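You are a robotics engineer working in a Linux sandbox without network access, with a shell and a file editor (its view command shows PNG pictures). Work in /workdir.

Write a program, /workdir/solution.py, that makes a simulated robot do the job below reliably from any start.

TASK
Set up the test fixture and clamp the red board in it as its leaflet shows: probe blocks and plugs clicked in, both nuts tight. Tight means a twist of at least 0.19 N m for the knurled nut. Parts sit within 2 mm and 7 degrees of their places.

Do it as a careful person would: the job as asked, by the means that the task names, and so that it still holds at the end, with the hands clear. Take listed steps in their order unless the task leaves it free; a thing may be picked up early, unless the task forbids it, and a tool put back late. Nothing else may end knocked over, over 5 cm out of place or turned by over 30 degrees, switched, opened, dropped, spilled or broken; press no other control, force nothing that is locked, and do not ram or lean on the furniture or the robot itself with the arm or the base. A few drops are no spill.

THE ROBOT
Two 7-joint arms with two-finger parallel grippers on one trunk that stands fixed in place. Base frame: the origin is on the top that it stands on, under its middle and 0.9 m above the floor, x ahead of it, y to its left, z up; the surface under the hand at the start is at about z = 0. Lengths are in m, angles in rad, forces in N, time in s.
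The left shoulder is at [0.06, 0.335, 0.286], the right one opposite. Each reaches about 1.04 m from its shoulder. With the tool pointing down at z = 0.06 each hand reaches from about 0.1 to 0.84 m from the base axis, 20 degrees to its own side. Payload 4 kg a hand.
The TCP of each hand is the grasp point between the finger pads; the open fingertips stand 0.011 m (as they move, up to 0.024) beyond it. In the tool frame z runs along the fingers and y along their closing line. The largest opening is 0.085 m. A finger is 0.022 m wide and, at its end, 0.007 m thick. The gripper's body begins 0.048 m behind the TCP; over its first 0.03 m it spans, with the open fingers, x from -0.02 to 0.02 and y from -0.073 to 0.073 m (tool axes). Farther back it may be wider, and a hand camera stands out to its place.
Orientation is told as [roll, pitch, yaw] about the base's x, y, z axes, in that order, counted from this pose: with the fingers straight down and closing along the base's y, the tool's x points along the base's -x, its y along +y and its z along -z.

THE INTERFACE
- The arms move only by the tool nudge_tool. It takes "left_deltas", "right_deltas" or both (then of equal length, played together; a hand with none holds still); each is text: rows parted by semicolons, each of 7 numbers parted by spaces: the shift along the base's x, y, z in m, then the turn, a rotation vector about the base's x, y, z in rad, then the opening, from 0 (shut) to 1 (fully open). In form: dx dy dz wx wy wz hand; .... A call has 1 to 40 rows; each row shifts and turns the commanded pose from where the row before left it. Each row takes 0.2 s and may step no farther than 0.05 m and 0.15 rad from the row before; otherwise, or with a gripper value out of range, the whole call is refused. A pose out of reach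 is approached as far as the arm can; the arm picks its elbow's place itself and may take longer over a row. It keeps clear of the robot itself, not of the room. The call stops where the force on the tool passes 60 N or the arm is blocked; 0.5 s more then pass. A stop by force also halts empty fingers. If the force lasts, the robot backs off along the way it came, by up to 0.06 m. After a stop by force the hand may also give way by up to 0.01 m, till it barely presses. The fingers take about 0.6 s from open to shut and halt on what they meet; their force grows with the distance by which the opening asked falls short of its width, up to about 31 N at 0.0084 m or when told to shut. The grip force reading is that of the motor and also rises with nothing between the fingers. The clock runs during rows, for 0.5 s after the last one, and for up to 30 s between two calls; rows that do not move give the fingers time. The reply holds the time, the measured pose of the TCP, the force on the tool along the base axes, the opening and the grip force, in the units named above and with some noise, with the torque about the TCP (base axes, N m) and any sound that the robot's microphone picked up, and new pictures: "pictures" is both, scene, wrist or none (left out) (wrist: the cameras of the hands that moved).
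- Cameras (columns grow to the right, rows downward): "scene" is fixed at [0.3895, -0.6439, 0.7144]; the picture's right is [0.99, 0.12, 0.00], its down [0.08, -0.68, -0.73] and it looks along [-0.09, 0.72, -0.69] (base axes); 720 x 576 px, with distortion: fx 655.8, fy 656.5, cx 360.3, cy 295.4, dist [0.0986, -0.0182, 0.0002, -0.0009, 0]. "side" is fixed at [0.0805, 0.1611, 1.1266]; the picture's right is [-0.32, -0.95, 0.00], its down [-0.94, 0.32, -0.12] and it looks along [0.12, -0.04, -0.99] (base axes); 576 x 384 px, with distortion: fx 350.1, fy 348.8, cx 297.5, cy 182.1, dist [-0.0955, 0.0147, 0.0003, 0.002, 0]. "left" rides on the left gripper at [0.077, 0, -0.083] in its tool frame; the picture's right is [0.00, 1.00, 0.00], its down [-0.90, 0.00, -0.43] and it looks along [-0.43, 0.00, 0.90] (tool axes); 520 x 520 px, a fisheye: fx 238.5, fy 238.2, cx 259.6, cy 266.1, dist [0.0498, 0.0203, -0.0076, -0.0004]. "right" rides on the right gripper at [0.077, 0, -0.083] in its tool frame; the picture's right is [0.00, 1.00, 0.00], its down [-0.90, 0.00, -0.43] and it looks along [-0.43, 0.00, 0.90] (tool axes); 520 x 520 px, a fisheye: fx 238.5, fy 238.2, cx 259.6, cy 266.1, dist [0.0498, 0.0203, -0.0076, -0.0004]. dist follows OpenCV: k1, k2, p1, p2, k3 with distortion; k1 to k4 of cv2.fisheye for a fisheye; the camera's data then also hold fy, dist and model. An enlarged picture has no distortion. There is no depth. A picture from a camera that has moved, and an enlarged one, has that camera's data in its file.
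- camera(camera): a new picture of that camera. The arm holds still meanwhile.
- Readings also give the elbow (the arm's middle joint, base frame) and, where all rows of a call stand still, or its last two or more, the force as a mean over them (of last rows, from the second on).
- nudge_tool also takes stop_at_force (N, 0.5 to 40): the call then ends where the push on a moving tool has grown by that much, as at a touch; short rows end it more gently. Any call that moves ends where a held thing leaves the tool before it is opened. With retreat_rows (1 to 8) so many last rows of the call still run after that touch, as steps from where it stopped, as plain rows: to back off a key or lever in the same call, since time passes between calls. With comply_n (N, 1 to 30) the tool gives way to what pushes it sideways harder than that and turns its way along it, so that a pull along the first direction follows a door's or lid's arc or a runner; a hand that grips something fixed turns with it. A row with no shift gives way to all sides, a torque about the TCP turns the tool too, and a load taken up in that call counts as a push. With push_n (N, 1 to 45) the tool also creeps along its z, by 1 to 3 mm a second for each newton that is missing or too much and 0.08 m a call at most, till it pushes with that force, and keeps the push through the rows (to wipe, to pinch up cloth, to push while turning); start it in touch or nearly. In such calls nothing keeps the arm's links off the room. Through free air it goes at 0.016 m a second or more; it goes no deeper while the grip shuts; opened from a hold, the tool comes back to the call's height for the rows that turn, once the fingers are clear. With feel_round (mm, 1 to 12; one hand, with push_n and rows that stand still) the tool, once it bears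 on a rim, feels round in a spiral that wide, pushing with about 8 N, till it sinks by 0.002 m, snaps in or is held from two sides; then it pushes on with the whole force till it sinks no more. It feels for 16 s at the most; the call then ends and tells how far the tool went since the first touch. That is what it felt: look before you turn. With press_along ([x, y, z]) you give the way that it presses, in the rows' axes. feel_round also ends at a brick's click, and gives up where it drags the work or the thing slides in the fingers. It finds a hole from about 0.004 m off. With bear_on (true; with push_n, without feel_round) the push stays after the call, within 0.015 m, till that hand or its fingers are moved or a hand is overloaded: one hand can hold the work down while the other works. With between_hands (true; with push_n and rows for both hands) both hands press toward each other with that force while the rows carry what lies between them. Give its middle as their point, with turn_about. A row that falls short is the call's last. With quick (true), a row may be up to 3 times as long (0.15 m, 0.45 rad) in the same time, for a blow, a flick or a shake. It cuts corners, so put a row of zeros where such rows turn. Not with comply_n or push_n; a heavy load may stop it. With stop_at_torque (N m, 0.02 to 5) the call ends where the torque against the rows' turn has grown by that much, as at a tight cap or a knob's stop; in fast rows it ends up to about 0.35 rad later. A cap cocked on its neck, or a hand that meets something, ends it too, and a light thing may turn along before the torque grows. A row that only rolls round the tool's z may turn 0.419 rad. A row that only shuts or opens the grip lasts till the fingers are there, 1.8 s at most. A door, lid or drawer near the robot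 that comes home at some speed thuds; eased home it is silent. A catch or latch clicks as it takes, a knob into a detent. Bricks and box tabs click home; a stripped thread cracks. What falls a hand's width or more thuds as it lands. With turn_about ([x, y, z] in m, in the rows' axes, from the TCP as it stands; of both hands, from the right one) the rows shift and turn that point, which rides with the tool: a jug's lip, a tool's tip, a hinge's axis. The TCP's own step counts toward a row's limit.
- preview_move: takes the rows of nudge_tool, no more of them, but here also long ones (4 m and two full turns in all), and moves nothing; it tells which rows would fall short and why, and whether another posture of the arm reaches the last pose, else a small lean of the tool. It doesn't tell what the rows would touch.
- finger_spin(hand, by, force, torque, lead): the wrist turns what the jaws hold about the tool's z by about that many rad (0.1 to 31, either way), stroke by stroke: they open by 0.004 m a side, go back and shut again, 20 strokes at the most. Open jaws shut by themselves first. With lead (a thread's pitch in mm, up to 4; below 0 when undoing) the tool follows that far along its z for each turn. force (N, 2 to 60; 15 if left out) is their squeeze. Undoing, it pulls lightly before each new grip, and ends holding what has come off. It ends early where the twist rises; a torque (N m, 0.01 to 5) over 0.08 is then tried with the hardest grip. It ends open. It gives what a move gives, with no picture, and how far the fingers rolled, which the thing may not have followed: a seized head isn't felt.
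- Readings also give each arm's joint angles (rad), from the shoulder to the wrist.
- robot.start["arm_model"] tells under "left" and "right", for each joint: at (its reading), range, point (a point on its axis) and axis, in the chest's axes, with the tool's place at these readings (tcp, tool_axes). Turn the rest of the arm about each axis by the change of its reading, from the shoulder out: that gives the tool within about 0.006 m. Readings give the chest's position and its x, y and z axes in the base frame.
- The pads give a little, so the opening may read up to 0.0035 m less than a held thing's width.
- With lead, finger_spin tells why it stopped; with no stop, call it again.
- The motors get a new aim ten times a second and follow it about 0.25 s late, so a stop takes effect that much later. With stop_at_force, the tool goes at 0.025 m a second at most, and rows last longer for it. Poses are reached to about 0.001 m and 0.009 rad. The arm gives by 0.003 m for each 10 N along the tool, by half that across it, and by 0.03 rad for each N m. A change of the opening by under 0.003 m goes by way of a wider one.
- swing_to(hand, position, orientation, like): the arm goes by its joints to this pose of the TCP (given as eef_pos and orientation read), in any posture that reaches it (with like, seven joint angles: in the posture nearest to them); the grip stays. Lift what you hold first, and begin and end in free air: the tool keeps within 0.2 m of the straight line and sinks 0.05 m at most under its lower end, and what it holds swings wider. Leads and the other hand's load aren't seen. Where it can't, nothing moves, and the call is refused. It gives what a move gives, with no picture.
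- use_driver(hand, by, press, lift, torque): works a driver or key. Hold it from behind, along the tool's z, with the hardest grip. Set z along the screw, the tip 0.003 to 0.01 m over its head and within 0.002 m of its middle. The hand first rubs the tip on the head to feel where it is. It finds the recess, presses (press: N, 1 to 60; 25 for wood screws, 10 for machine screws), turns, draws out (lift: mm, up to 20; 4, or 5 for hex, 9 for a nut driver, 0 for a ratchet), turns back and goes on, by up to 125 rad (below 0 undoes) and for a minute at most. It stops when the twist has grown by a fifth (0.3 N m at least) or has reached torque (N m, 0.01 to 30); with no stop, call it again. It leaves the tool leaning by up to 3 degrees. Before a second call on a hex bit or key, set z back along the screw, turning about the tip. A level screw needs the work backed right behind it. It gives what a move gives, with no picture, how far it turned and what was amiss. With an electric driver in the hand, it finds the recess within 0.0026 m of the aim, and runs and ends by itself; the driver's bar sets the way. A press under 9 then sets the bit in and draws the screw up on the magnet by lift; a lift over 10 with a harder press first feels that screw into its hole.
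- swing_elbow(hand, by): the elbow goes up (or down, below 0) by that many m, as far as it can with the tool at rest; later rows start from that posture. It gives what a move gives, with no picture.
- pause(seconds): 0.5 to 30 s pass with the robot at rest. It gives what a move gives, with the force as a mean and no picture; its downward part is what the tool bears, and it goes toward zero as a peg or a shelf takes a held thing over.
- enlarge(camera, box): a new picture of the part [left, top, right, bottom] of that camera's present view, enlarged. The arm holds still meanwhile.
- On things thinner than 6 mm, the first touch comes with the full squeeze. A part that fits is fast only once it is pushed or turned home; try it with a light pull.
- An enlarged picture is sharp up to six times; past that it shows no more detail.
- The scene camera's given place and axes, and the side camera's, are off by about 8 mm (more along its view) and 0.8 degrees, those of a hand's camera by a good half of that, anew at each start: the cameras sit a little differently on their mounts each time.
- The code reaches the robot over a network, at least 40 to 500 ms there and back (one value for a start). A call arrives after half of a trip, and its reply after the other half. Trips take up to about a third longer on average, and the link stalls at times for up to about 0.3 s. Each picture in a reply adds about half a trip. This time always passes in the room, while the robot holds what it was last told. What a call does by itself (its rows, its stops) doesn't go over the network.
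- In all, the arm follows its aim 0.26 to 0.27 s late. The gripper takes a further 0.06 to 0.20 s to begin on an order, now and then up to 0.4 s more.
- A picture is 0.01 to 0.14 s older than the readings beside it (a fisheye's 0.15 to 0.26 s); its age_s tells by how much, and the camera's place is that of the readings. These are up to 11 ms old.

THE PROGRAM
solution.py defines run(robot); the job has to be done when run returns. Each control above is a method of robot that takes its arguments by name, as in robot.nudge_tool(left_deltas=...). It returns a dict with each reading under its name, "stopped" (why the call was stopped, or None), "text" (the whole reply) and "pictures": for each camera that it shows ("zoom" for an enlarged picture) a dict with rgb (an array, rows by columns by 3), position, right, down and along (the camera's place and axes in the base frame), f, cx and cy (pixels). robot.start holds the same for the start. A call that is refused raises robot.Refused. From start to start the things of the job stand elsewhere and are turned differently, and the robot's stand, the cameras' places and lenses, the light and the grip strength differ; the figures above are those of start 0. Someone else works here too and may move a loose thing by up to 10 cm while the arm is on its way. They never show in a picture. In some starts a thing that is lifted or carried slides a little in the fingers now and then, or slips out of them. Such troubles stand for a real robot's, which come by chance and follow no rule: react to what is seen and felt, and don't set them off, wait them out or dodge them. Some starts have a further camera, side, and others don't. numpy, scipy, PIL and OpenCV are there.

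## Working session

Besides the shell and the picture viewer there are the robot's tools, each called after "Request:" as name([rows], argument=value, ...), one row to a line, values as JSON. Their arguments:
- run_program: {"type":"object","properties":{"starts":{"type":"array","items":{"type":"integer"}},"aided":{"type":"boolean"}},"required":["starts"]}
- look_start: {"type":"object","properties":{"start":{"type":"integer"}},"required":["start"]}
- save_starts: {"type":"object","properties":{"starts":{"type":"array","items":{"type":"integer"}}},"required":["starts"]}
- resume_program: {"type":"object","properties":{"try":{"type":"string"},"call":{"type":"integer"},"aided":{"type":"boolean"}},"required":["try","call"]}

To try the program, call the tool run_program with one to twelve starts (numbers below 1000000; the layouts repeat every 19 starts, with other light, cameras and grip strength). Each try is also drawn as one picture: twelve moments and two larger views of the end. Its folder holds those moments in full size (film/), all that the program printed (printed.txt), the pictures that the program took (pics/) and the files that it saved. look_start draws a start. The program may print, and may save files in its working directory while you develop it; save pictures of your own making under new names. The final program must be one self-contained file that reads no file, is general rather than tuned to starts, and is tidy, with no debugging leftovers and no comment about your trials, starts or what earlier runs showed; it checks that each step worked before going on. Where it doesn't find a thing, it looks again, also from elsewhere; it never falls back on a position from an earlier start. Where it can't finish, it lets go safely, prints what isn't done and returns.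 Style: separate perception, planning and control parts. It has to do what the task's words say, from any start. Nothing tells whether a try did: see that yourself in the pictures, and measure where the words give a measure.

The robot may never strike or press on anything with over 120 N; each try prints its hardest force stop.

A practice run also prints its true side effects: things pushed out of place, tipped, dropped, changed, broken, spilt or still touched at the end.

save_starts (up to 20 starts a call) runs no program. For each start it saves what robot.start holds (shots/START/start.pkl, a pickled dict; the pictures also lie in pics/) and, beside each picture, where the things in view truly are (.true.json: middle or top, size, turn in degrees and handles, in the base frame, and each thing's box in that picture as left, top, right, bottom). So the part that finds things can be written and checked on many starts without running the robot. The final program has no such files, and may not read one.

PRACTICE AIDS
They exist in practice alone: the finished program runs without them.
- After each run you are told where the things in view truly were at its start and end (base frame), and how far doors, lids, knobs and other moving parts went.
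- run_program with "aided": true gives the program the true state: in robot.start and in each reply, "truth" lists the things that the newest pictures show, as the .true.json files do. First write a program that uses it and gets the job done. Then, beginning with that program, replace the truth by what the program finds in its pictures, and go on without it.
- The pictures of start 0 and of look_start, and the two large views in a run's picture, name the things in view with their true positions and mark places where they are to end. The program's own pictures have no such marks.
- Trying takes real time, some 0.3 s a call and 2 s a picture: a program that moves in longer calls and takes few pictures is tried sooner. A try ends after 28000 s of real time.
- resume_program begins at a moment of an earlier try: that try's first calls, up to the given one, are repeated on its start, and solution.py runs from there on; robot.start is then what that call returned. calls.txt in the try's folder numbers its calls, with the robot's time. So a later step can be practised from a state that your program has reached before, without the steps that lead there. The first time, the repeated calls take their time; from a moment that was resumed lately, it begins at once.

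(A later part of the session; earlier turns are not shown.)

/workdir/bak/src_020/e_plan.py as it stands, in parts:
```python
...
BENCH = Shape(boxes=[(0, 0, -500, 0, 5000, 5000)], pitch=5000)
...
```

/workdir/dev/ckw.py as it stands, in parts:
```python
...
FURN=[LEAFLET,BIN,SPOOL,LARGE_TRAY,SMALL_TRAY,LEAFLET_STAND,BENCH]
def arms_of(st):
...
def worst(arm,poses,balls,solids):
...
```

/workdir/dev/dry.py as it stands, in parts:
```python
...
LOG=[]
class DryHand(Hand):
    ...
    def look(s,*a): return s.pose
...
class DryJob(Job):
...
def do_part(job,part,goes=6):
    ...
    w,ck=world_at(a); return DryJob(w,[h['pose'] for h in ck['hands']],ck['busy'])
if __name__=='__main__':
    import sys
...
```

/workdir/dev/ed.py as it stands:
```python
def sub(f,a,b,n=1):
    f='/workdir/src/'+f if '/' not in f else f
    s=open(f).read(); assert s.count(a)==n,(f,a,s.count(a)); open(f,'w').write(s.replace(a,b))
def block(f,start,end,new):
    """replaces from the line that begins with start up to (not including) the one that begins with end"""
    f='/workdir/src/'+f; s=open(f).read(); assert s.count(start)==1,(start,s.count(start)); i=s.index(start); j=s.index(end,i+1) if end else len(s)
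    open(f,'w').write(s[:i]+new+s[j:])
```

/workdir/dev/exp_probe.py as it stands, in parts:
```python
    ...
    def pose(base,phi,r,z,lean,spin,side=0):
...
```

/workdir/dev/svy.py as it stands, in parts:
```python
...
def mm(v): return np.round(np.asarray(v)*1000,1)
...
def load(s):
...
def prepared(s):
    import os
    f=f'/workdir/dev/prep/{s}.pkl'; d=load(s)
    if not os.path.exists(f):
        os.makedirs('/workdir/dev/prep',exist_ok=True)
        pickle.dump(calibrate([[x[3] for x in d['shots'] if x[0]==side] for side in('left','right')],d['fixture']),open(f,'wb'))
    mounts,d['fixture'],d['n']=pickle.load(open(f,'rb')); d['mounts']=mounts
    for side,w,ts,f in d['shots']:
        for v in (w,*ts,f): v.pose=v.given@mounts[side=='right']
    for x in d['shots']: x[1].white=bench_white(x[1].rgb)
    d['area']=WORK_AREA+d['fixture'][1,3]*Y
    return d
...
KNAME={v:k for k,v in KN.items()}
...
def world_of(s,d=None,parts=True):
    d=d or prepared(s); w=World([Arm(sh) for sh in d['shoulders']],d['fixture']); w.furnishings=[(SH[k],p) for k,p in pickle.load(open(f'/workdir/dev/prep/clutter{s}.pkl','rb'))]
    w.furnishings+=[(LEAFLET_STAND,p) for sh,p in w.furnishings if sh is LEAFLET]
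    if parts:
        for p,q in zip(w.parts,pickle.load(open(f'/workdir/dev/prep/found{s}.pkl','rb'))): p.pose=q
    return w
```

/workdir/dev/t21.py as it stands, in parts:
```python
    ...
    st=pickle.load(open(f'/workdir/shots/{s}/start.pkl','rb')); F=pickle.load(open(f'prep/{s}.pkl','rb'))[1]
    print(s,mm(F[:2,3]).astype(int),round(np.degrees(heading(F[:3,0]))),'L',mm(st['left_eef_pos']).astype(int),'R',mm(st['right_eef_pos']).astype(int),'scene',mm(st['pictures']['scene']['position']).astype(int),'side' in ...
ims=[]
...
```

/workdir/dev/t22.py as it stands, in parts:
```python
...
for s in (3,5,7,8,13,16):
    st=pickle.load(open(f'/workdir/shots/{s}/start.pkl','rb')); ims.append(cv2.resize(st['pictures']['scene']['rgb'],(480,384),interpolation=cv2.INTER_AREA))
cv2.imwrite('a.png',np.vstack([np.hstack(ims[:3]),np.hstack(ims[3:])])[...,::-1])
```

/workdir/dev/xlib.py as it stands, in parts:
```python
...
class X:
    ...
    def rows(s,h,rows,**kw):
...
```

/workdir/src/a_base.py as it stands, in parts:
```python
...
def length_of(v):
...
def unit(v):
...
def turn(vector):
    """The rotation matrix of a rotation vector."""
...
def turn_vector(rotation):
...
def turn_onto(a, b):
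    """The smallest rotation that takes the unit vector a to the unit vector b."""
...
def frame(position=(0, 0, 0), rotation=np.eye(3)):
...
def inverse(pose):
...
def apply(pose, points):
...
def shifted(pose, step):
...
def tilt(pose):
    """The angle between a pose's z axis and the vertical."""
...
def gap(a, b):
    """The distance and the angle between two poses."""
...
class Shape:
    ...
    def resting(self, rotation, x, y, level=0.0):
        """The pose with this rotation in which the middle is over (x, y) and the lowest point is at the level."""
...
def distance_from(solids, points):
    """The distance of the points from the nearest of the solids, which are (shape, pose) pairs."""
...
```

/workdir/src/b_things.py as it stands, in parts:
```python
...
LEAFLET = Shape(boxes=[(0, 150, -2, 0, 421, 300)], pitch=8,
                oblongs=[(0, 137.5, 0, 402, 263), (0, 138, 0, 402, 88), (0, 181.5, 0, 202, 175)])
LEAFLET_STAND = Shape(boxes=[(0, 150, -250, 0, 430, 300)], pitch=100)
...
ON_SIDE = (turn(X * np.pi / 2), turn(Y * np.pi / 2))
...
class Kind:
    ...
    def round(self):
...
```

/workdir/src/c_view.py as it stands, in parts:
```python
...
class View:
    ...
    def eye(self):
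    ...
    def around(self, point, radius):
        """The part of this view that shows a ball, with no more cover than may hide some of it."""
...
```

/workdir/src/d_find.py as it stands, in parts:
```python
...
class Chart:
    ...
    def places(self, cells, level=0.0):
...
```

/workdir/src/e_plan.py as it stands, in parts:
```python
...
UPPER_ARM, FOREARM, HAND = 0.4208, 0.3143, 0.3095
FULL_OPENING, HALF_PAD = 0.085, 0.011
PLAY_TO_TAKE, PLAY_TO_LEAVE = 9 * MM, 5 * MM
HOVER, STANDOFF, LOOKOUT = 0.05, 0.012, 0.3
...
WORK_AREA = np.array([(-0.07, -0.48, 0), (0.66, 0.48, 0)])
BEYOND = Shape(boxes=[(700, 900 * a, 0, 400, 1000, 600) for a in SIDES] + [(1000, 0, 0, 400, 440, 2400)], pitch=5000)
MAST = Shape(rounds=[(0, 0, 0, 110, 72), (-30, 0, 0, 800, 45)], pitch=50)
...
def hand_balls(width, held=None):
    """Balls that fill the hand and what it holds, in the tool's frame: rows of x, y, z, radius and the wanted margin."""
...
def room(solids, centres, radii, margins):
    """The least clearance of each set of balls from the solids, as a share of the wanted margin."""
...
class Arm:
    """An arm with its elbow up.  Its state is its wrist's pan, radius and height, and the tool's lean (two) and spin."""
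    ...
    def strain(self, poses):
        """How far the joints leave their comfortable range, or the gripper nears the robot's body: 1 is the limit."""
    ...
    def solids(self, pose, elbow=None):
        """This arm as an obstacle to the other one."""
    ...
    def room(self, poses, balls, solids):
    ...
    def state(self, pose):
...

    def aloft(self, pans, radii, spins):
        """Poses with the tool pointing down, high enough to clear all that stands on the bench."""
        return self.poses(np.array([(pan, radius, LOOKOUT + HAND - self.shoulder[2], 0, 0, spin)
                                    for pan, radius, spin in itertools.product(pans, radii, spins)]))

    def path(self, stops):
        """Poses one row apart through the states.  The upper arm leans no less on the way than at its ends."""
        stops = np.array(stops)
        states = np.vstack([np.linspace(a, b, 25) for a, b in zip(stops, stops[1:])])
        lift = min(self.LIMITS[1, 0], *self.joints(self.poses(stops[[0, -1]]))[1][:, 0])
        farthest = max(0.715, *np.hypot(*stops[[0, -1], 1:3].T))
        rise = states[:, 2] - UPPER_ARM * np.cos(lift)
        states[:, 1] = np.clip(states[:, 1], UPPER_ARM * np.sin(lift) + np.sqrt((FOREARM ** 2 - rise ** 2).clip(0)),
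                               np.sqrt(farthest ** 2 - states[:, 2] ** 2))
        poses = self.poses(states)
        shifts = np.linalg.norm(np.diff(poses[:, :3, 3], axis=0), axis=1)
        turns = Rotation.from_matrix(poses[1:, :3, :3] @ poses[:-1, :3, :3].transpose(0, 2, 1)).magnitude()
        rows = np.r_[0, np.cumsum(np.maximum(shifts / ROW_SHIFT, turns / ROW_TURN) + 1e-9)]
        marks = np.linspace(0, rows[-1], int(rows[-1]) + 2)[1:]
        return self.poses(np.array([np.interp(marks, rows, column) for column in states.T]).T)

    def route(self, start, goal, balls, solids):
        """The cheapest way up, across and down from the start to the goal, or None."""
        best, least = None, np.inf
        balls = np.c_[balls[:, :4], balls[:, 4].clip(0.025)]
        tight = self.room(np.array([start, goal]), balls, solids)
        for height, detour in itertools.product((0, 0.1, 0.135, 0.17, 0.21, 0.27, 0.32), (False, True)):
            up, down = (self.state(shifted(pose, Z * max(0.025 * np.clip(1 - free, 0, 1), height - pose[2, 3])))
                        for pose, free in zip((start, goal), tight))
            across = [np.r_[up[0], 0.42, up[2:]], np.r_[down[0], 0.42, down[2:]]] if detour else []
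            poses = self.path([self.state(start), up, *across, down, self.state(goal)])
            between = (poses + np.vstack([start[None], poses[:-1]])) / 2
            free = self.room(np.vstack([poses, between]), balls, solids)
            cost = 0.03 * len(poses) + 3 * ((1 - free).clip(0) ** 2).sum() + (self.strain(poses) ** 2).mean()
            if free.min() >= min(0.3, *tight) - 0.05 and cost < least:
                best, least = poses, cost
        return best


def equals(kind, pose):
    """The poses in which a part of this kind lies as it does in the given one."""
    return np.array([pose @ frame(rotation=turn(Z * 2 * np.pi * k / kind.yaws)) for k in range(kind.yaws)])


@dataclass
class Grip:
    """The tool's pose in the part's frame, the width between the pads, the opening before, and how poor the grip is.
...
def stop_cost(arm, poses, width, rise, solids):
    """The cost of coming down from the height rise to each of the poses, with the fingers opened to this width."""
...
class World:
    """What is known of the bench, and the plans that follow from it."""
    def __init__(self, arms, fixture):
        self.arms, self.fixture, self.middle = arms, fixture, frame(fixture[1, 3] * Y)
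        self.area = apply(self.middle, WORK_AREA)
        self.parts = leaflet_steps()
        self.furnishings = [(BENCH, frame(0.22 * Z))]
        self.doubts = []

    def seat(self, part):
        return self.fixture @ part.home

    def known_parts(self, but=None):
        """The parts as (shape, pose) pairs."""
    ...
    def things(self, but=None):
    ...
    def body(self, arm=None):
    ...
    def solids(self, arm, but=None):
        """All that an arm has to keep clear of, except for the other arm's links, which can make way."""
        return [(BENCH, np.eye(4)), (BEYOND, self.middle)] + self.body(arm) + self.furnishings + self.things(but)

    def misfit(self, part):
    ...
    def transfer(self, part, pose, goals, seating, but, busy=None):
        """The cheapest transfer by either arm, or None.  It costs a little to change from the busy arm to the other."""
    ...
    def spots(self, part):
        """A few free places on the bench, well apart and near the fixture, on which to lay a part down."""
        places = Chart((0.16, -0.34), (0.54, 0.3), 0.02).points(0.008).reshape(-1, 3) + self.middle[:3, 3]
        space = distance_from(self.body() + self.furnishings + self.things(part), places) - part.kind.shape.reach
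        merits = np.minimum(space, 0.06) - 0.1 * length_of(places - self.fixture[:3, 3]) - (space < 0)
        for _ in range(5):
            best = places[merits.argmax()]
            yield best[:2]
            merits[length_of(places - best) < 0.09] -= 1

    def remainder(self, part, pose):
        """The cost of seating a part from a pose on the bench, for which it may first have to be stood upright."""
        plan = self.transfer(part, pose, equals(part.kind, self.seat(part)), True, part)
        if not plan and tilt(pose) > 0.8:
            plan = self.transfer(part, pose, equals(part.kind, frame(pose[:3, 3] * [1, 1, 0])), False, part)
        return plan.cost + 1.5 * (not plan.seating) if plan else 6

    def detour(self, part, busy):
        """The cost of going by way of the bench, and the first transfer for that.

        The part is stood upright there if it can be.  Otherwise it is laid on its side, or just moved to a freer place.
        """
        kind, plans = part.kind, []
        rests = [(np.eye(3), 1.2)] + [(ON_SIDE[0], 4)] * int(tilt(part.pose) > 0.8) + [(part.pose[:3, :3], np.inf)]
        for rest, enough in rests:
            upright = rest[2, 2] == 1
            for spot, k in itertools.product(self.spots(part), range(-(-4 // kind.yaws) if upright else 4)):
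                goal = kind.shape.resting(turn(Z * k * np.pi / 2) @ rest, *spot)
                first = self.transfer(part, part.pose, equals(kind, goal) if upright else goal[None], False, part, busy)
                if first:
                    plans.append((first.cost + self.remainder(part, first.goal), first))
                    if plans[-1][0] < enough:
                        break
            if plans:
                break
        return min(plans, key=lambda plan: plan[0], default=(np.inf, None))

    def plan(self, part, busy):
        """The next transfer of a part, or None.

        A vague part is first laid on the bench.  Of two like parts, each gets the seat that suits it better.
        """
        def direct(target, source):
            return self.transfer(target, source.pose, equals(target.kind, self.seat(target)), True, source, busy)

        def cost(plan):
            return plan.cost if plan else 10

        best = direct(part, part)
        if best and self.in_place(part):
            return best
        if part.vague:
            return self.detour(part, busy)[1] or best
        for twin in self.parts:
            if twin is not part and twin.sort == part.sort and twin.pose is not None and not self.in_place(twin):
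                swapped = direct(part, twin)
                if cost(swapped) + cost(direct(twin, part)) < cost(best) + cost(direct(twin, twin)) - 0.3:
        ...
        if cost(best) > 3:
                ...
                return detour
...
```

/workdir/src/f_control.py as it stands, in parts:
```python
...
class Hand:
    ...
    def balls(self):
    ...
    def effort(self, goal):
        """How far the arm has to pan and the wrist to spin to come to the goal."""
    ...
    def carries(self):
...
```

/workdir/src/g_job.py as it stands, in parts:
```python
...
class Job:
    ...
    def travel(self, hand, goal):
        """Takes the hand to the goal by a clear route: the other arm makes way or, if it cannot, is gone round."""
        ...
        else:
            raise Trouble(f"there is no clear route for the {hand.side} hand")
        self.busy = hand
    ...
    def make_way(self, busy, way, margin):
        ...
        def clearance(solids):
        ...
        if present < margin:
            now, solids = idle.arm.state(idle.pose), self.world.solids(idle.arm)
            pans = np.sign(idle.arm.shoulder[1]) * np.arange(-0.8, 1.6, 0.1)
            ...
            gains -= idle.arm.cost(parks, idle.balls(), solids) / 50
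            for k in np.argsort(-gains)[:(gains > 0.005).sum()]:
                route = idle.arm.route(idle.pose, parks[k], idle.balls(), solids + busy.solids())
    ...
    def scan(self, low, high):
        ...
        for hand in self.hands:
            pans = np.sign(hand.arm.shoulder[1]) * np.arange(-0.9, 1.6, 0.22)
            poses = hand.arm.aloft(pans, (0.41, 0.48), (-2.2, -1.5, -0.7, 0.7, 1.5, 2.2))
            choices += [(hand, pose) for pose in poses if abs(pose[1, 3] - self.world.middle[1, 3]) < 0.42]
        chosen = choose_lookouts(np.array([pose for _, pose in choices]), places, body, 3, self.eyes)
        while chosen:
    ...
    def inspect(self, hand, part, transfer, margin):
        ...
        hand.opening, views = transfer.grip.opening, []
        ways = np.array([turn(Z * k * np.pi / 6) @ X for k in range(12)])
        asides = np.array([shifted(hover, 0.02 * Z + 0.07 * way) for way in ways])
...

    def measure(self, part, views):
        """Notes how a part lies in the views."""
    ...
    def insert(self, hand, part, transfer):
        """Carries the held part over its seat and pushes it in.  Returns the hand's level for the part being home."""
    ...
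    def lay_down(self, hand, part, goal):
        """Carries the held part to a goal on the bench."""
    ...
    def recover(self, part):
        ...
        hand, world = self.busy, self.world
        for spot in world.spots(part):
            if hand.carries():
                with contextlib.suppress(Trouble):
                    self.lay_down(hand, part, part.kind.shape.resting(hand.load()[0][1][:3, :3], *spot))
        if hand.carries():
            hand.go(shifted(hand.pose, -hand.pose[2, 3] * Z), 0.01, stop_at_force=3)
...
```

View /workdir/dev/a.png

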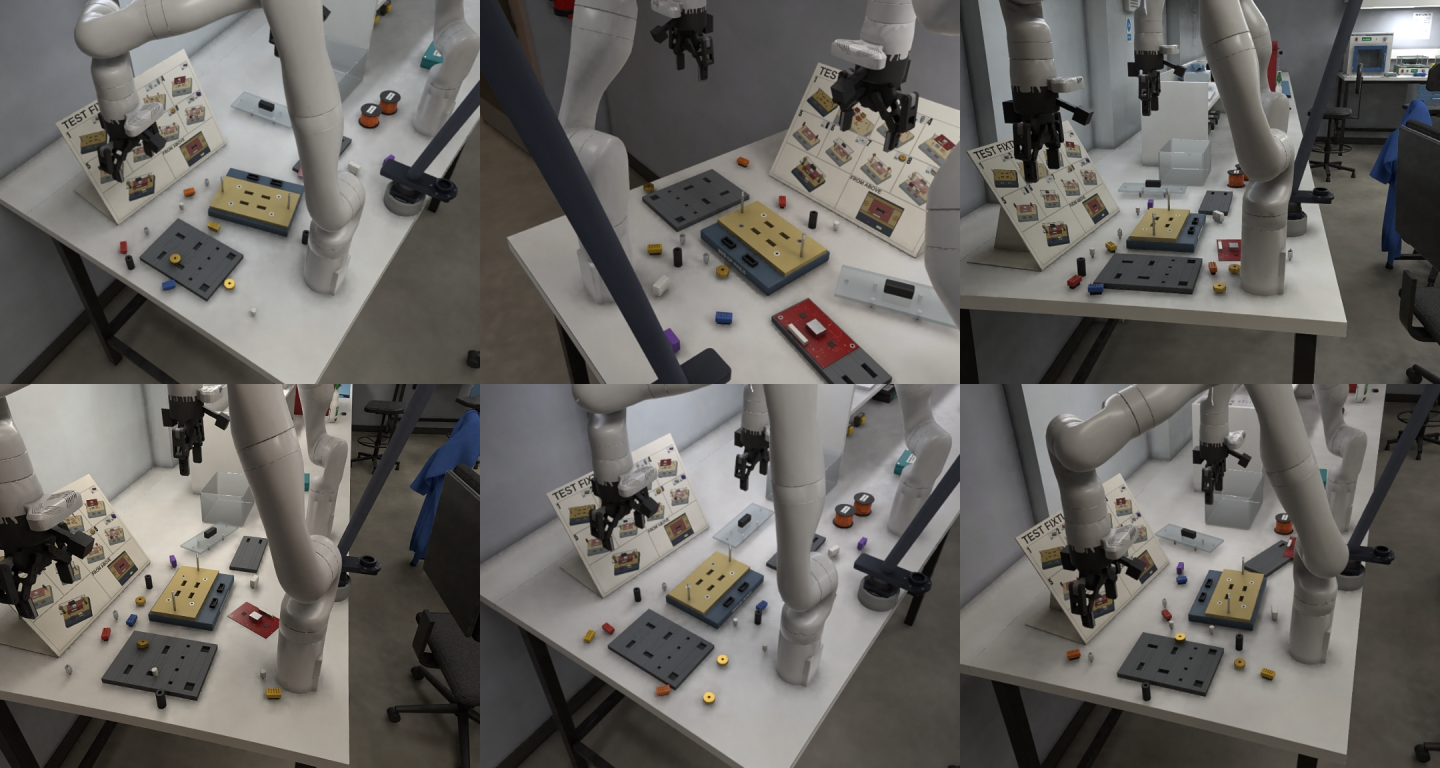

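```bash
cd /workdir/dev && cat > /tmp/e3.py <<'E'
import sys; sys.path.insert(0,'/workdir/dev')
from ed import *
sub('e_plan.py','(700, 900 * a, 0, 400, 1000, 600)','(700, 950 * a, 0, 400, 1000, 600)')
sub('e_plan.py','''        self.doubts = []

    def seat(self, part):''','''        self.doubts = []
        self.parks = {arm: arm.parks([(BEYOND, self.middle)]) for arm in arms}

    def seat(self, part):''')
sub('e_plan.py','''        """All that an arm has to keep clear of, except for the other arm's links, which can make way."""
        return [(BENCH, np.eye(4)), (BEYOND, self.middle)] + self.body(arm) + self.furnishings + self.things(but)
''','''        """All that an arm has to keep clear of.  The other arm is taken to have made way as far as it can."""
        other = self.arms[arm is self.arms[0]]
        return ([(BENCH, np.eye(4)), (BEYOND, self.middle)] + self.body(arm) + other.solids(self.parks[other][-1])
                + self.furnishings + self.things(but))
''')
block('e_plan.py','    def aloft(self','    def path(self','''    def aloft(self, pans, radii, spins):
        """Poses with the tool pointing down, high enough to clear all that stands on the bench.  Pans count outward."""
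        side, height = np.sign(self.shoulder[1]), LOOKOUT + HAND - self.shoulder[2]
        return self.poses(np.array([(side * pan, radius, height, 0, 0, spin)
                                    for pan, radius, spin in itertools.product(pans, radii, spins)]))

    def parks(self, solids):
        """The poses in which the arm can wait, from inside to as far out as the solids let it swing."""
        poses = self.aloft(np.arange(-1.2, 1.6, 0.1), [0.41], (-1.6, 0, 1.6))
        free = (self.room(poses, hand_balls(FULL_OPENING), solids) > 1).reshape(-1, 3)
        free[0] = True
        return poses[(free & np.minimum.accumulate(free.any(1))[:, None]).ravel()]

''')
sub('e_plan.py','''        tight = self.room(np.array([start, goal]), balls, solids)
''','''        tight, limit = self.room(np.array([start, goal]), balls, solids), 0.1 + max(1, self.strain(start[None])[0])
''')
sub('e_plan.py','''            free = self.room(np.vstack([poses, between]), balls, solids)
            cost = 0.03 * len(poses) + 3 * ((1 - free).clip(0) ** 2).sum() + (self.strain(poses) ** 2).mean()
            if free.min() >= min(0.3, *tight) - 0.05 and cost < least:''','''            free, strain = self.room(np.vstack([poses, between]), balls, solids), self.strain(poses)
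            cost = 0.03 * len(poses) + 3 * ((1 - free).clip(0) ** 2).sum() + (strain ** 2).mean()
            if free.min() >= min(0.3, *tight) - 0.05 and strain.max() < limit and cost < least:''')
block('g_job.py','            now, solids = idle.arm.state','            for k in np.argsort(-gains)','''            parks, solids = self.world.parks[idle.arm], self.world.solids(idle.arm)
            gains = np.array([clearance(idle.arm.solids(park)) - 0.002 * idle.effort(park) for park in parks]) - present
            gains -= idle.arm.cost(parks, idle.balls(), solids) / 50
''')
sub('g_job.py','''            pans = np.sign(hand.arm.shoulder[1]) * np.arange(-0.9, 1.6, 0.22)
            poses = hand.arm.aloft(pans, (0.41, 0.48), (-2.2, -1.5, -0.7, 0.7, 1.5, 2.2))
            choices += [(hand, pose) for pose in poses if abs(pose[1, 3] - self.world.middle[1, 3]) < 0.42]
''','''            poses = hand.arm.aloft(np.arange(-1.34, 1.6, 0.22), (0.41, 0.48), (-2.2, -1.5, -0.7, 0.7, 1.5, 2.2))
            free = hand.arm.room(poses, hand_balls(FULL_OPENING), self.world.solids(hand.arm))
            choices += [(hand, pose) for pose in poses[free > 1.5]]
''')
sub('e_plan.py','''    def remainder(self''','''    def set_downs(self, arm, part, hand, held, width):
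        """The best few goals on the bench for a part that is held so by a hand at this pose, and keeps its tilt."""
        rotations = [turn(k * np.pi / 6 * Z) @ (hand @ held)[:3, :3] for k in range(12)]
        goals = np.array([part.kind.shape.resting(rotation, *spot) for spot in self.spots(part) for rotation in rotations])
        costs = stop_cost(arm, goals @ inverse(held), width + PLAY_TO_LEAVE, 0.03, self.solids(arm))
        costs += [0.1 * gap(goal, hand @ held)[1] for goal in goals]
        return goals[np.argsort(costs)[:min(4, np.isfinite(costs).sum())]]

    def remainder(self''')
sub('g_job.py','''        for spot in world.spots(part):
            if hand.carries():
                with contextlib.suppress(Trouble):
                    self.lay_down(hand, part, part.kind.shape.resting(hand.load()[0][1][:3, :3], *spot))
''','''        for goal in world.set_downs(hand.arm, part, hand.pose, hand.held[1], hand.gripped) if hand.carries() else []:
            if hand.carries():
                with contextlib.suppress(Trouble):
                    self.lay_down(hand, part, goal)
''')
E
python3 /tmp/e3.py; OMP_NUM_THREADS=1 python3 dry.py 021_24:169 021_54:193
cat > t23.py <<'E'
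"""dry runs of whole layouts; with 'drop', each part is first put down at random"""
from dry import *
import svy,sys
from multiprocessing import Pool
def world(s):
    st=pickle.load(open(f'/workdir/shots/{s}/start.pkl','rb')); w=World(arms_of(st),pickle.load(open(f'prep/{s}.pkl','rb'))[1])
    w.furnishings=[(FURN[k],p) for k,p in pickle.load(open(f'prep/clutter{s}.pkl','rb'))]; w.furnishings+=[(LEAFLET_STAND,p) for sh,p in w.furnishings if sh is LEAFLET]
    for p,q in zip(w.parts,pickle.load(open(f'prep/found{s}.pkl','rb'))): p.pose=q
    poses=[frame(st[n+'_eef_pos'],np.diag([-1.,1,-1])) for n in('left','right')]
    return w,poses
def scatter(w,p,rng):
    for _ in range(500):
        rests=[np.eye(3),*p.kind.rests]; R=turn(rng.uniform(0,6.28)*Z)@rests[rng.integers(len(rests))]
        xy=p.pose[:2,3]+rng.uniform()*(w.seat(p)[:2,3]-p.pose[:2,3])+rng.normal(0,0.05,2); pose=p.kind.shape.resting(R,*xy)
        if distance_from(w.body()+w.furnishings+w.things(p),apply(pose,np.vstack([p.kind.shape.hull,p.kind.shape.points]))).min()>0.001 and xy[0]>-0.03 and xy[1]<w.middle[1,3]+0.32: p.pose=pose; return
def one(a):
    s,seed=a; w,poses=world(s); job=DryJob(w,poses); rng=np.random.default_rng([s,seed]); out=[]; t0=time.time(); bad=0
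    for p in w.parts:
        if p.pose is None: p.pose=w.seat(p); p.seated=True; continue
        if seed and not p.kind.large: scatter(w,p,rng)
        at=f"{KNAME[p.kind]}{mm(p.pose[:2,3]).astype(int)}t{np.degrees(tilt(p.pose)):.0f}"; pose0=p.pose; L=do_part(job,p,8)
        if not p.seated or any(x[0] not in 'LR' for x in L) or (not seed and (len(L)>1 or float(L[0][1:4])>1.2)): out.append(f"  {at} {'' if p.seated else 'FAIL '}"+' '.join(x.replace('there is no ','no ').replace(' for the','')[:42] for x in L[:9]))
        p.pose=w.seat(p); p.seated=True
    print(f"{s}/{seed} rows {sum(h.rows for h in job.hands)} {time.time()-t0:.0f}s",*out,sep='\n',flush=True)
if __name__=='__main__':
    with Pool(2) as P: P.map(one,[(int(s),int(sys.argv[1])) for s in sys.argv[2:] or range(19)],1)
E
OMP_NUM_THREADS=1 python3 t23.py 0
```

```text
021_24:169
  blue probe block
  L>2.0/45/45
  L0.3/0/0
  True
  3s
021_54:193
  yellow probe block
  L>2.2/45/45
  R0.3/0/0
  True
  5s
0/0 rows 649 18s
  block[ 79 245]t0 R1.3/18/18
  plug[  96 -247]t0 L1.4/18/18
1/0 rows 696 23s
  block[128 373]t0 L3.1/36/36
2/0 rows 879 24s
  post[118 377]t0 L1.4/45/45
3/0 rows 686 24s
  nut[375 500]t1 L>0.3/18/18 R0.1/0/0
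4/0 rows 822 26s
  block[186 436]t0 R1.5/27/27
  plug[ 327 -273]t0 L0.6/0/0 no clear route left hand L0.4/0/0
5/0 rows 769 27s
6/0 rows 755 19s
  pin[458 414]t90 L2.5/45/45 L0.1/0/0
7/0 rows 761 25s
  nut[120 276]t0 R>0.6/27/27 R0.1/0/0
  nut[145 372]t0 R>1.0/18/18 R0.1/0/0
8/0 rows 767 28s
  block[ 99 396]t0 L>3.3/45/45 L0.2/0/0
  post[129 354]t0 L1.6/45/45
9/0 rows 950 24s
  post[404 266]t90 R>0.2/0/0 L2.7/45/45 L0.1/0/0
11/0 rows 675 22s
10/0 rows 809 32s
  block[168 428]t0 L1.9/27/27
  board[160 192]t1 L1.4/27/27
  plug[149 305]t0 R>1.0/18/18 L0.6/9/9
12/0 rows 694 24s
13/0 rows 857 31s
  nut[208 414]t0 L>0.6/27/27 L0.1/0/0
  nut[172 516]t0 L>0.6/27/27 R0.1/0/0
14/0 rows 732 21s
  nut[215 482]t0 L>0.6/27/27 R0.1/0/0
15/0 rows 771 23s
  nut[264 417]t2 L>0.3/16/18 R0.1/0/0
  nut[175 380]t0 R>0.3/18/18 R0.1/0/0
  plug[ 70 -69]t0 R1.6/27/27
16/0 rows 723 22s
  block[133 446]t0 L2.0/36/36
  nut[202 429]t0 R>0.3/18/18 R0.1/0/0
17/0 rows 689 20s
18/0 rows 924 30s
  board[ 67 477]t0 L>1.7/27/27 L0.8/18/18
  nut[274 783]t0 L>0.2/9/9 R0.6/0/0
  plug[231  16]t0 L1.8/18/18
  plug[ 77 101]t0 R0.9/18/18 no clear route right hand R0.9/18/18
```

```bash
cd /workdir/dev && cat >> dry.py <<'E'
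_route=Arm.route
def _r(arm,start,goal,balls,solids):
    r=_route(arm,start,goal,balls,solids)
    if r is None:
        b=np.c_[balls[:,:4],balls[:,4].clip(0.025)]; rows=[]; tight=arm.room(np.array([start,goal]),b,solids)
        for height in (0.1,0.17,0.27):
            up,down=(arm.state(shifted(pose,Z*max(0.025*np.clip(1-free,0,1),height-pose[2,3]))) for pose,free in zip((start,goal),tight))
            P=arm.path([arm.state(start),up,down,arm.state(goal)]); rows.append(f"{worst(arm,P,b,solids)} s{arm.strain(P).max():.1f}@{arm.strain(P).argmax()}")
        LOG.append(f"\n     #{mm(start[:3,3]).astype(int)}->{mm(goal[:3,3]).astype(int)} {tight} {rows}")
    return r
Arm.route=_r
E
sed -i "s/\[:42\] for x in L\[:9\]/[:200] for x in L[:9]/" t23.py; OMP_NUM_THREADS=1 python3 t23.py 0 4 18 | grep -A2 "#"; OMP_NUM_THREADS=1 python3 t23.py 1 > /tmp/dry1.txt; cut -c1-200 /tmp/dry1.txt | head -70
```

```text
     #[ 81 103  40]->[195 391  86] [0.   0.48] ['OTHER_BASE -1.08@10/18 s2.2@14', 'OTHER_BASE -1.64@11/21 s2.2@16', 'OTHER_BASE -1.62@14/26 s2.2@18'] 
     #[ 81 103  40]->[195 391  86] [0.   0.48] ['OTHER_BASE -1.08@10/18 s2.2@14', 'OTHER_BASE -1.64@11/21 s2.2@16', 'OTHER_BASE -1.62@14/26 s2.2@18'] no clear route right hand R0.9/18/18
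Still running in the background as job /tmp/bash_jobs.1000/6d93189c26f9 (pid 7601).
```

```bash
cut -c1-220 /tmp/dry1.txt | head -80
```

```text
0/1 rows 1517 170s
  block[420 -11]t90 FAIL R>0.8/18/18 R>0.5/18/18 R>0.5/18/18 R>0.5/18/18 R>0.5/18/18 R>0.5/18/18 R>0.5/18/18 R>0.5/18/18
  nut[475  27]t90 FAIL R>0.0/0/0 L>2.2/63/27 
     #[398 561 300]->[179 130 121] [1.68 0.65] ['MAST -1.23@16/22 s1.6@20', 'MAST -1.24@16/23 s1.5@21', 'MAST -1.85@16/25 s1.6@23'] 
     #[398 561 300]->[179 130 121] [1.68 0.65] ['MAST -1.23@16/22 s1.6@20', 'MAST -1.24@16/23 s1.5@21', 'MAST -1.85@16/25 s1.6@23'] no clear route left hand L>3.2/63/27 
     #[398 561 300]->[179 130 121] [1.68 0.65] ['MAST -1.23@16/22 s1.6@20', 'MAST -1.24@16/23 s1.5@21', 'MAST -1.85@16/25 s1.6@23'] 
     #[398 561 300]->[179 130 121] [1.68 0.65] ['MAST -1.23@16/22 s1.6@20', 'MAST -1.24@16/23 s1.5@21', 'MAST -1.85@16/25 s1.6@23'] no clear route left hand
  plug[141 -85]t90 L>5.1/27/63 
     #[163 -93  27]->[160 130  53] [0.   0.86] ['MAST -3.40@10/18 s2.7@7', 'MAST -3.39@12/22 s2.7@9', 'MAST -3.27@15/27 s2.7@12'] 
     #[163 -93  27]->[160 130  53] [0.   0.86] ['MAST -3.40@10/18 s2.7@7', 'MAST -3.39@12/22 s2.7@9', 'MAST -3.27@15/27 s2.7@12'] no clear route left hand R>2.4/45/45 R0.4/0/0
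2/1 rows 993 49s
1/1 rows 2179 236s
  post[ 87 407]t180 L>1.3/45/45 L>3.9/27/63 
     #[472  89  28]->[144 180  53] [0.  1.2] ['MAST -3.21@13/22 s1.4@19', 'MAST -3.17@15/25 s1.6@21', 'MAST -3.27@17/30 s1.6@26'] 
     #[472  89  28]->[144 180  53] [0.  1.2] ['MAST -3.21@13/22 s1.4@19', 'MAST -3.17@15/25 s1.6@21', 'MAST -3.27@17/30 s1.6@26'] no clear route left hand L>3.4/27/63 L2.5/45/45 L0.1/0/0
  nut[365 319]t180 FAIL L>0.5/9/9 L>0.1/0/0 L>0.1/0/0 L>0.1/0/0 L>0.1/0/0 L>0.1/0/0 L>0.1/0/0 L>0.1/0/0
3/1 rows 1291 149s
  nut[273 346]t180 FAIL L>2.1/63/27 
     #[468 289 300]->[264 358 122] [1.69 1.25] ['OWN_BASE 1.25@23/24 s1.5@22', 'OWN_BASE 1.25@24/25 s1.6@23', 'OWN_BASE 1.25@27/28 s1.6@26'] 
     #[468 289 300]->[264 358 122] [1.69 1.25] ['OWN_BASE 1.25@23/24 s1.5@22', 'OWN_BASE 1.25@24/25 s1.6@23', 'OWN_BASE 1.25@27/28 s1.6@26'] no clear route left hand L>3.1/63/27 
     #[468 289 300]->[264 358 122] [1.69 1.25] ['OWN_BASE 1.25@23/24 s1.5@22', 'OWN_BASE 1.25@24/25 s1.6@23', 'OWN_BASE 1.25@27/28 s1.6@26'] 
     #[468 289 300]->[264 358 122] [1.69 1.25] ['OWN_BASE 1.25@23/24 s1.5@22', 'OWN_BASE 1.25@24/25 s1.6@23', 'OWN_BASE 1.25@27/28 s1.6@26'] no clear route left hand L>4.1/63/27
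4/1 rows 1366 152s
  post[477 140]t180 FAIL R>0.2/0/0 R>0.1/0/0 R>0.1/0/0 R>0.1/0/0 R>0.1/0/0 R>0.1/0/0 R>0.1/0/0 R>0.1/0/0
  nut[472 187]t180 FAIL R>0.2/0/0 R>0.1/0/0 R>0.1/0/0 R>0.1/0/0 R>0.1/0/0 R>0.1/0/0 R>0.1/0/0 R>0.1/0/0
6/1 rows 1439 90s
  block[550 256]t90 L>2.3/45/45 STRAIN left 1.05@0/19 [ 0.1   1.81  0.04  1.23 -2.92] L0.2/0/0
  block[464 212]t180 FAIL L>1.5/0/0 L>0.0/0/0 L>0.0/0/0 L>0.0/0/0 L>0.0/0/0 L>0.0/0/0 L>0.0/0/0 L>0.0/0/0
  post[384 278]t180 R>3.5/27/63 L2.0/63/27 STRAIN left 1.00@33/40 [ 0.92  1.94 -0.86  1.28  2.9 ] STRAIN left 1.01@6/12 [ 0.92  1.92 -0.79  1.3   2.9 ] L0.1/0/0
  plug[236  92]t180 FAIL R>0.1/0/0 R>0.1/0/0 R>0.1/0/0 R>0.1/0/0 R>0.1/0/0 R>0.1/0/0 R>0.1/0/0 R>0.1/0/0
7/1 rows 1213 46s
5/1 rows 1999 161s
  block[469 239]t180 FAIL R>0.3/0/0 R>0.0/0/0 R>0.0/0/0 R>0.0/0/0 R>0.0/0/0 R>0.0/0/0 R>0.0/0/0 R>0.0/0/0
  plug[186 230]t180 L>4.9/45/45 L>3.6/27/63 
     #[412  29  27]->[160 129  53] [-0.    0.84] ['MAST -2.31@17/29 s1.5@26', 'MAST -2.31@19/33 s1.5@29', 'MAST -2.75@21/38 s1.5@34'] 
     #[412  29  27]->[160 129  53] [-0.    0.84] ['MAST -2.31@17/29 s1.5@26', 'MAST -2.31@19/33 s1.5@29', 'MAST -2.75@21/38 s1.5@34'] no clear route left hand L>2.6/45/45 R0.4/0/0
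8/1 rows 1459 100s
  nut[464 115]t90 FAIL R>0.1/0/0 L>2.2/63/27 
     #[419 526 300]->[179 129 121] [1.68 0.64] ['MAST -1.30@16/21 s1.5@19', 'MAST -1.31@16/22 s1.5@20', 'MAST -1.87@16/24 s1.6@22'] 
     #[419 526 300]->[179 129 121] [1.68 0.64] ['MAST -1.30@16/21 s1.5@19', 'MAST -1.31@16/22 s1.5@20', 'MAST -1.87@16/24 s1.6@22'] no clear route left hand L>3.2/63/27 
     #[419 526 300]->[179 129 121] [1.68 0.64] ['MAST -1.30@16/21 s1.5@19', 'MAST -1.31@16/22 s1.5@20', 'MAST -1.87@16/24 s1.6@22'] 
     #[419 526 300]->[179 129 121] [1.68 0.64] ['MAST -1.30@16/21 s1.5@19', 'MAST -1.31@16/22 s1.5@20', 'MAST -1.87@16/24 s1.6@22'] no clear route left hand
9/1 rows 1615 167s
  nut[386 260]t180 FAIL R>0.4/0/0 R>0.1/0/0 R>0.1/0/0 R>0.1/0/0 R>0.1/0/0 R>0.1/0/0 R>0.1/0/0 R>0.1/0/0
10/1 rows 1506 159s
  post[236 527]t180 FAIL L>4.5/27/27 L>0.7/27/27 L>0.7/27/27 L>0.7/27/27 L>4.6/27/64 
     #[156 470  28]->[196 369  52] [-0.   1.2] ['BENCH 1.20@29/30 s1.5@26', 'BENCH 1.20@33/34 s1.6@29', 'BENCH 1.20@39/40 s1.6@34'] 
     #[156 470  28]->[196 369  52] [-0.   1.2] ['BENCH 1.20@29/30 s1.5@26', 'BENCH 1.20@33/34 s1.6@29', 'BENCH 1.20@39/40 s1.6@34'] no clear route left hand L>0.6/27/27
  sleeve[450 623]t90 L2.8/36/54 STRAIN left 1.05@2/35 [ 1.17  0.58 -0.19  1.99 -0.33]
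11/1 rows 1513 119s
  nut[198 176]t180 R>0.2/0/0 L>3.9/27/63 
     #[ 332 -115   28]->[460  59  51] [0.   0.75] ['FIXTURE -0.48@19/44 s0.9@42', 'plate 0.19@19/47 s1.3@43', 'plate 0.75@51/52 s1.9@45'] 
     #[ 332 -115   28]->[460  59  51] [0.   0.75] ['FIXTURE -0.48@19/44 s0.9@42', 'plate 0.19@19/47 s1.3@43', 'plate 0.75@51/52 s1.9@45'] no clear route left hand L>2.8/36/54 L>1.4/45/45 L0.1/0/0
12/1 rows 1559 148s
  plug[236 120]t180 FAIL R>5.8/27/63 
     #[224 129  27]->[480 -58  51] [ 0.   -0.17] ['plate -0.89@20/34 s1.1@32', 'plate -0.17@36/37 s1.5@33', 'plate -0.17@41/42 s2.0@35'] 
     #[224 129  27]->[480 -58  51] [ 0.   -0.17] ['plate -0.89@20/34 s1.1@32', 'plate -0.17@36/37 s1.5@33', 'plate -0.17@41/42 s2.0@35'] no clear route right hand R>3.5/45/45 L>2.9/63/27 
     #[246 695 300]->[164 130 121] [0.81 0.92] ['MAST -1.46@20/25 s1.5@23', 'MAST -1.52@20/26 s1.6@24', 'MAST -1.60@20/29 s1.6@27'] 
     #[246 695 300]->[164 130 121] [0.81 0.92] ['MAST -1.46@20/25 s1.5@23', 'MAST -1.52@20/26 s1.6@24', 'MAST -1.60@20/29 s1.6@27'] no clear route left hand
13/1 rows 1642 191s
  block[255 256]t180 FAIL L>1.4/18/18 L>0.0/0/0 L>0.0/0/0 L>0.0/0/0 L>0.0/0/0 L>0.0/0/0 L>0.0/0/0 L>0.0/0/0
  nut[235 391]t180 FAIL R>0.9/9/9 R>0.1/0/0 R>0.1/0/0 R>0.1/0/0 R>0.1/0/0 R>0.1/0/0 R>0.1/0/0 R>0.1/0/0
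15/1 rows 1639 106s
  nut[213 266]t90 FAIL R>0.0/0/0 L>2.2/63/27 
     #[246 695 300]->[179 129 121] [0.85 0.64] ['MAST -1.19@19/24 s1.6@22', 'MAST -1.19@19/25 s1.5@23', 'MAST -1.51@18/27 s1.6@25'] 
     #[246 695 300]->[179 129 121] [0.85 0.64] ['MAST -1.19@19/24 s1.6@22', 'MAST -1.19@19/25 s1.5@23', 'MAST -1.51@18/27 s1.6@25'] no clear route left hand L>3.2/63/27 
     #[246 695 300]->[179 129 121] [0.85 0.64] ['MAST -1.19@19/24 s1.6@22', 'MAST -1.19@19/25 s1.5@23', 'MAST -1.51@18/27 s1.6@25'] 
     #[246 695 300]->[179 129 121] [0.85 0.64] ['MAST -1.19@19/24 s1.6@22', 'MAST -1.19@19/25 s1.5@23', 'MAST -1.51@18/27 s1.6@25'] no clear route left hand
14/1 rows 1425 188s
  block[209 381]t180 FAIL R>0.3/9/9 L>2.8/63/27 
     #[ 88 739 300]->[160 149 122] [1.68 1.25] ['MAST -1.20@21/26 s1.6@24', 'MAST -1.14@21/27 s1.6@25', 'MAST -1.68@21/30 s1.6@28'] 
     #[ 88 739 300]->[160 149 122] [1.68 1.25] ['HAND_BULK -3.32@15/26 s1.6@24', 'HAND_BULK -3.25@15/27 s1.6@25', 'HAND_BULK -3.16@16/30 s1.6@28'] no clear route left hand L>3.8/63/27 
     #[ 88 739 300]->[160 149 122] [1.68 1.25] ['MAST -1.20@21/26 s1.6@24', 'MAST -1.14@21/27 s1.6@25', 'MAST -1.68@21/30 s1.6@28'] 
     #[ 88 739 300]->[160 149 122] [1.68 1.25] ['HAND_BULK -3.32@15/26 s1.6@24', 'HAND_BULK -3.25@15/27 s1.6@25', 'HAND_BULK -3.16@16/30 s1.6@28'] no clear route left hand
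  plug[230  26]t90 L>3.5/27/63 
     #[216   8  27]->[160 129  53] [0.   0.84] ['MAST -3.46@11/24 s1.5@21', 'MAST -3.37@12/27 s1.5@23', 'MAST -3.46@15/32 s1.5@28'] 
     #[216   8  27]->[160 129  53] [0.   0.84] ['MAST -3.46@11/24 s1.5@21', 'MAST -3.37@12/27 s1.5@23', 'MAST -3.46@15/32 s1.5@28'] no clear route left hand L>2.2/54/36 R0.4/0/0
```

```bash
cd /workdir/dev && pkill -f t23.py; cat > /tmp/e4.py <<'E'
import sys; sys.path.insert(0,'/workdir/dev')
from ed import *
block('e_plan.py','    def route(self','def equals(','''    def ascent(self, pose, rise, righting):
        """States that lead straight up from the pose, and take back that share of the tool's lean on the way."""
        lean = righting * turn_vector(turn_onto(pose[:3, 2], -Z))
        return [self.state(frame(pose[:3, 3] + share * rise * Z, turn(share ** 2 * lean) @ pose[:3, :3]))
                for share in np.linspace(0, 1, 4 if righting else 2)]

    def route(self, start, goal, balls, solids):
        """The cheapest way up, across and down from the start to the goal, or None.

        If need be, the tool is righted for the crossing, and the crossing bends inward or to one side.
        """
        best, least = None, np.inf
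        balls = np.c_[balls[:, :4], balls[:, 4].clip(0.025)]
        tight, limit = self.room(np.array([start, goal]), balls, solids), 0.1 + max(1, self.strain(start[None])[0])
        for swerve, righting in itertools.product((0, -0.3, 0.3), (0, 1, 0.5)):
            for height, inward in itertools.product((0, 0.1, 0.135, 0.17, 0.21, 0.27, 0.32), (False, True)):
                up, down = (self.ascent(pose, max(0.025 * np.clip(1 - free, 0, 1), height - pose[2, 3]), righting)
                            for pose, free in zip((start, goal), tight))
                ends = np.array([up[-1], down[-1]])
                ends[:, 1] = 0.42 if inward else ends[:, 1]
                poses = self.path([*up, ends[0], ends.mean(0) + swerve * np.eye(6)[0], ends[1], *down[::-1]])
                strain = self.strain(poses)
                cost = 0.03 * len(poses) + (strain ** 2).mean()
                if strain.max() < limit and cost < least:
                    free = self.room(np.vstack([poses, (poses + np.vstack([start[None], poses[:-1]])) / 2]), balls, solids)
                    cost += 3 * ((1 - free).clip(0) ** 2).sum()
                    if free.min() >= min(0.3, *tight) - 0.05 and cost < least:
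                        best, least = poses, cost
            if best is not None:
                break
        return best


''')
block('e_plan.py','    def remainder(self','    def plan(self','''    def remainder(self, part, pose):
        """The cost of seating a part from a pose on the bench, for which it may first have to be turned a quarter up."""
        kind, quarters = part.kind, round(tilt(pose) / (np.pi / 2))
        plan = self.transfer(part, pose, equals(kind, self.seat(part)), True, part) if quarters < 2 else None
        if plan or not quarters:
            return plan.cost if plan else 9
        goals = restings(kind, ON_SIDE[0] if quarters > 1 else np.eye(3), apply(pose, kind.shape.middle)[:2])
        plan = self.transfer(part, pose, goals, False, part)
        return plan.cost + 1.5 if plan else 9

    def detour(self, part, busy):
        """The cost of going by way of the bench, and the first transfer for that.

        The part is stood upright there if it can be.  Otherwise it is laid on its side, or just moved to a freer place.
        """
        kind, plans, quarters = part.kind, [(np.inf, None)], tilt(part.pose) / (np.pi / 2)
        rests = [(np.eye(3), 0, 1.2)] * int(quarters < 1.5) + [(ON_SIDE[0], 2, 7)] * int(quarters > 0.5)
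        for rest, penalty, enough in rests + [(part.pose[:3, :3], 3, 7)]:
            for spot in self.spots(part):
                goals = restings(kind, rest, spot)
                for some in [goals] if kind.round and not penalty else np.split(goals, 4):
                    first = self.transfer(part, part.pose, some, False, part, busy)
                    if first:
                        plans.append((first.cost + penalty + self.remainder(part, first.goal), first))
                if min(cost for cost, _ in plans) < enough:
                    break
            if min(cost for cost, _ in plans) < 7:
                break
        return min(plans, key=lambda plan: plan[0])

''')
sub('e_plan.py','''@dataclass
class Grip:''','''def restings(kind, rotation, spot):
    """The poses, a twelfth of a turn apart, in which a part with this tilt rests on a spot of the bench."""
    return np.array([kind.shape.resting(turn(Z * k * np.pi / 6) @ rotation, *spot) for k in range(12)])


@dataclass
class Grip:''')
sub('e_plan.py','''        rotations = [turn(k * np.pi / 6 * Z) @ (hand @ held)[:3, :3] for k in range(12)]
        goals = np.array([part.kind.shape.resting(rotation, *spot) for spot in self.spots(part) for rotation in rotations])
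''','''        goals = np.vstack([restings(part.kind, (hand @ held)[:3, :3], spot) for spot in self.spots(part)])
''')
sub('e_plan.py','''        for _ in range(5):
            best = places[merits.argmax()]''','''        for _ in range(7):
            best = places[merits.argmax()]''')
block('g_job.py','''        ways = np.array([turn(Z * k * np.pi / 6) @ X''','    def measure(self','''        steps = np.array([0.02 * Z + turn(Z * k * np.pi / 6) @ X * size for size in (0.07, 0.035) for k in range(12)])
        asides = np.array([shifted(hover, step) for step in steps])
        costs = hand.arm.cost(asides, hand_balls(hand.opening), world.solids(hand.arm))
        costs += (unit(steps) @ hover[:3, 0]).clip(0) - 30 * length_of(steps)
        for pose in [asides[costs.argmin()]] * int(np.isfinite(costs.min())) + [hover]:
            self.travel(hand, pose)
            views.append(hand.look(around(part.kind.shape, part.pose, margin), world.known_parts(part) + world.furnishings))
        return views

''')
E
python3 /tmp/e4.py; python3 undef.py | grep -v "unused in"; (OMP_NUM_THREADS=1 timeout 560 python3 t23.py 1 0 1 3 4 5 6 8 10 > /tmp/dry1.txt 2>&1); cut -c1-220 /tmp/dry1.txt | head -60
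```

```text
undefined []
unused ['run']
long lines []
0/1 rows 1520 177s
3/1 rows 1505 171s
  nut[273 346]t180 L>2.1/63/27 
     #[468 370 300]->[264 358  72] [1.69 1.29] ['OWN_BASE 1.25@23/26 s1.5@23', 'OWN_BASE 1.25@25/27 s1.5@24', 'OWN_BASE 1.25@28/30 s1.5@27'] 
     #[468 370 300]->[264 358  72] [1.69 1.29] ['OWN_BASE 1.25@23/26 s1.5@23', 'OWN_BASE 1.25@25/27 s1.5@24', 'OWN_BASE 1.25@28/30 s1.5@27'] no clear route left hand R>0.2/0/0 R>2.1/54/36 R>1.4/54/36 R0.1/0/0
1/1 rows 2131 547s
  block[420 338]t180 FAIL L>0.1/0/0 L>0.1/0/0 L>0.0/0/0 L>0.0/0/0 L>0.0/0/0 L>0.0/0/0 L>0.0/0/0 L>0.0/0/0
  block[438 276]t180 FAIL R>0.1/9/9 R>0.0/0/0 R>0.0/0/0 R>0.0/0/0 R>0.0/0/0 R>0.0/0/0 R>0.0/0/0 R>0.0/0/0
  plug[199 174]t180 FAIL R>0.1/0/0 R>0.1/0/0 R>0.1/0/0 R>0.1/0/0 R>0.1/0/0 R>0.1/0/0 R>0.1/0/0 R>0.1/0/0
```

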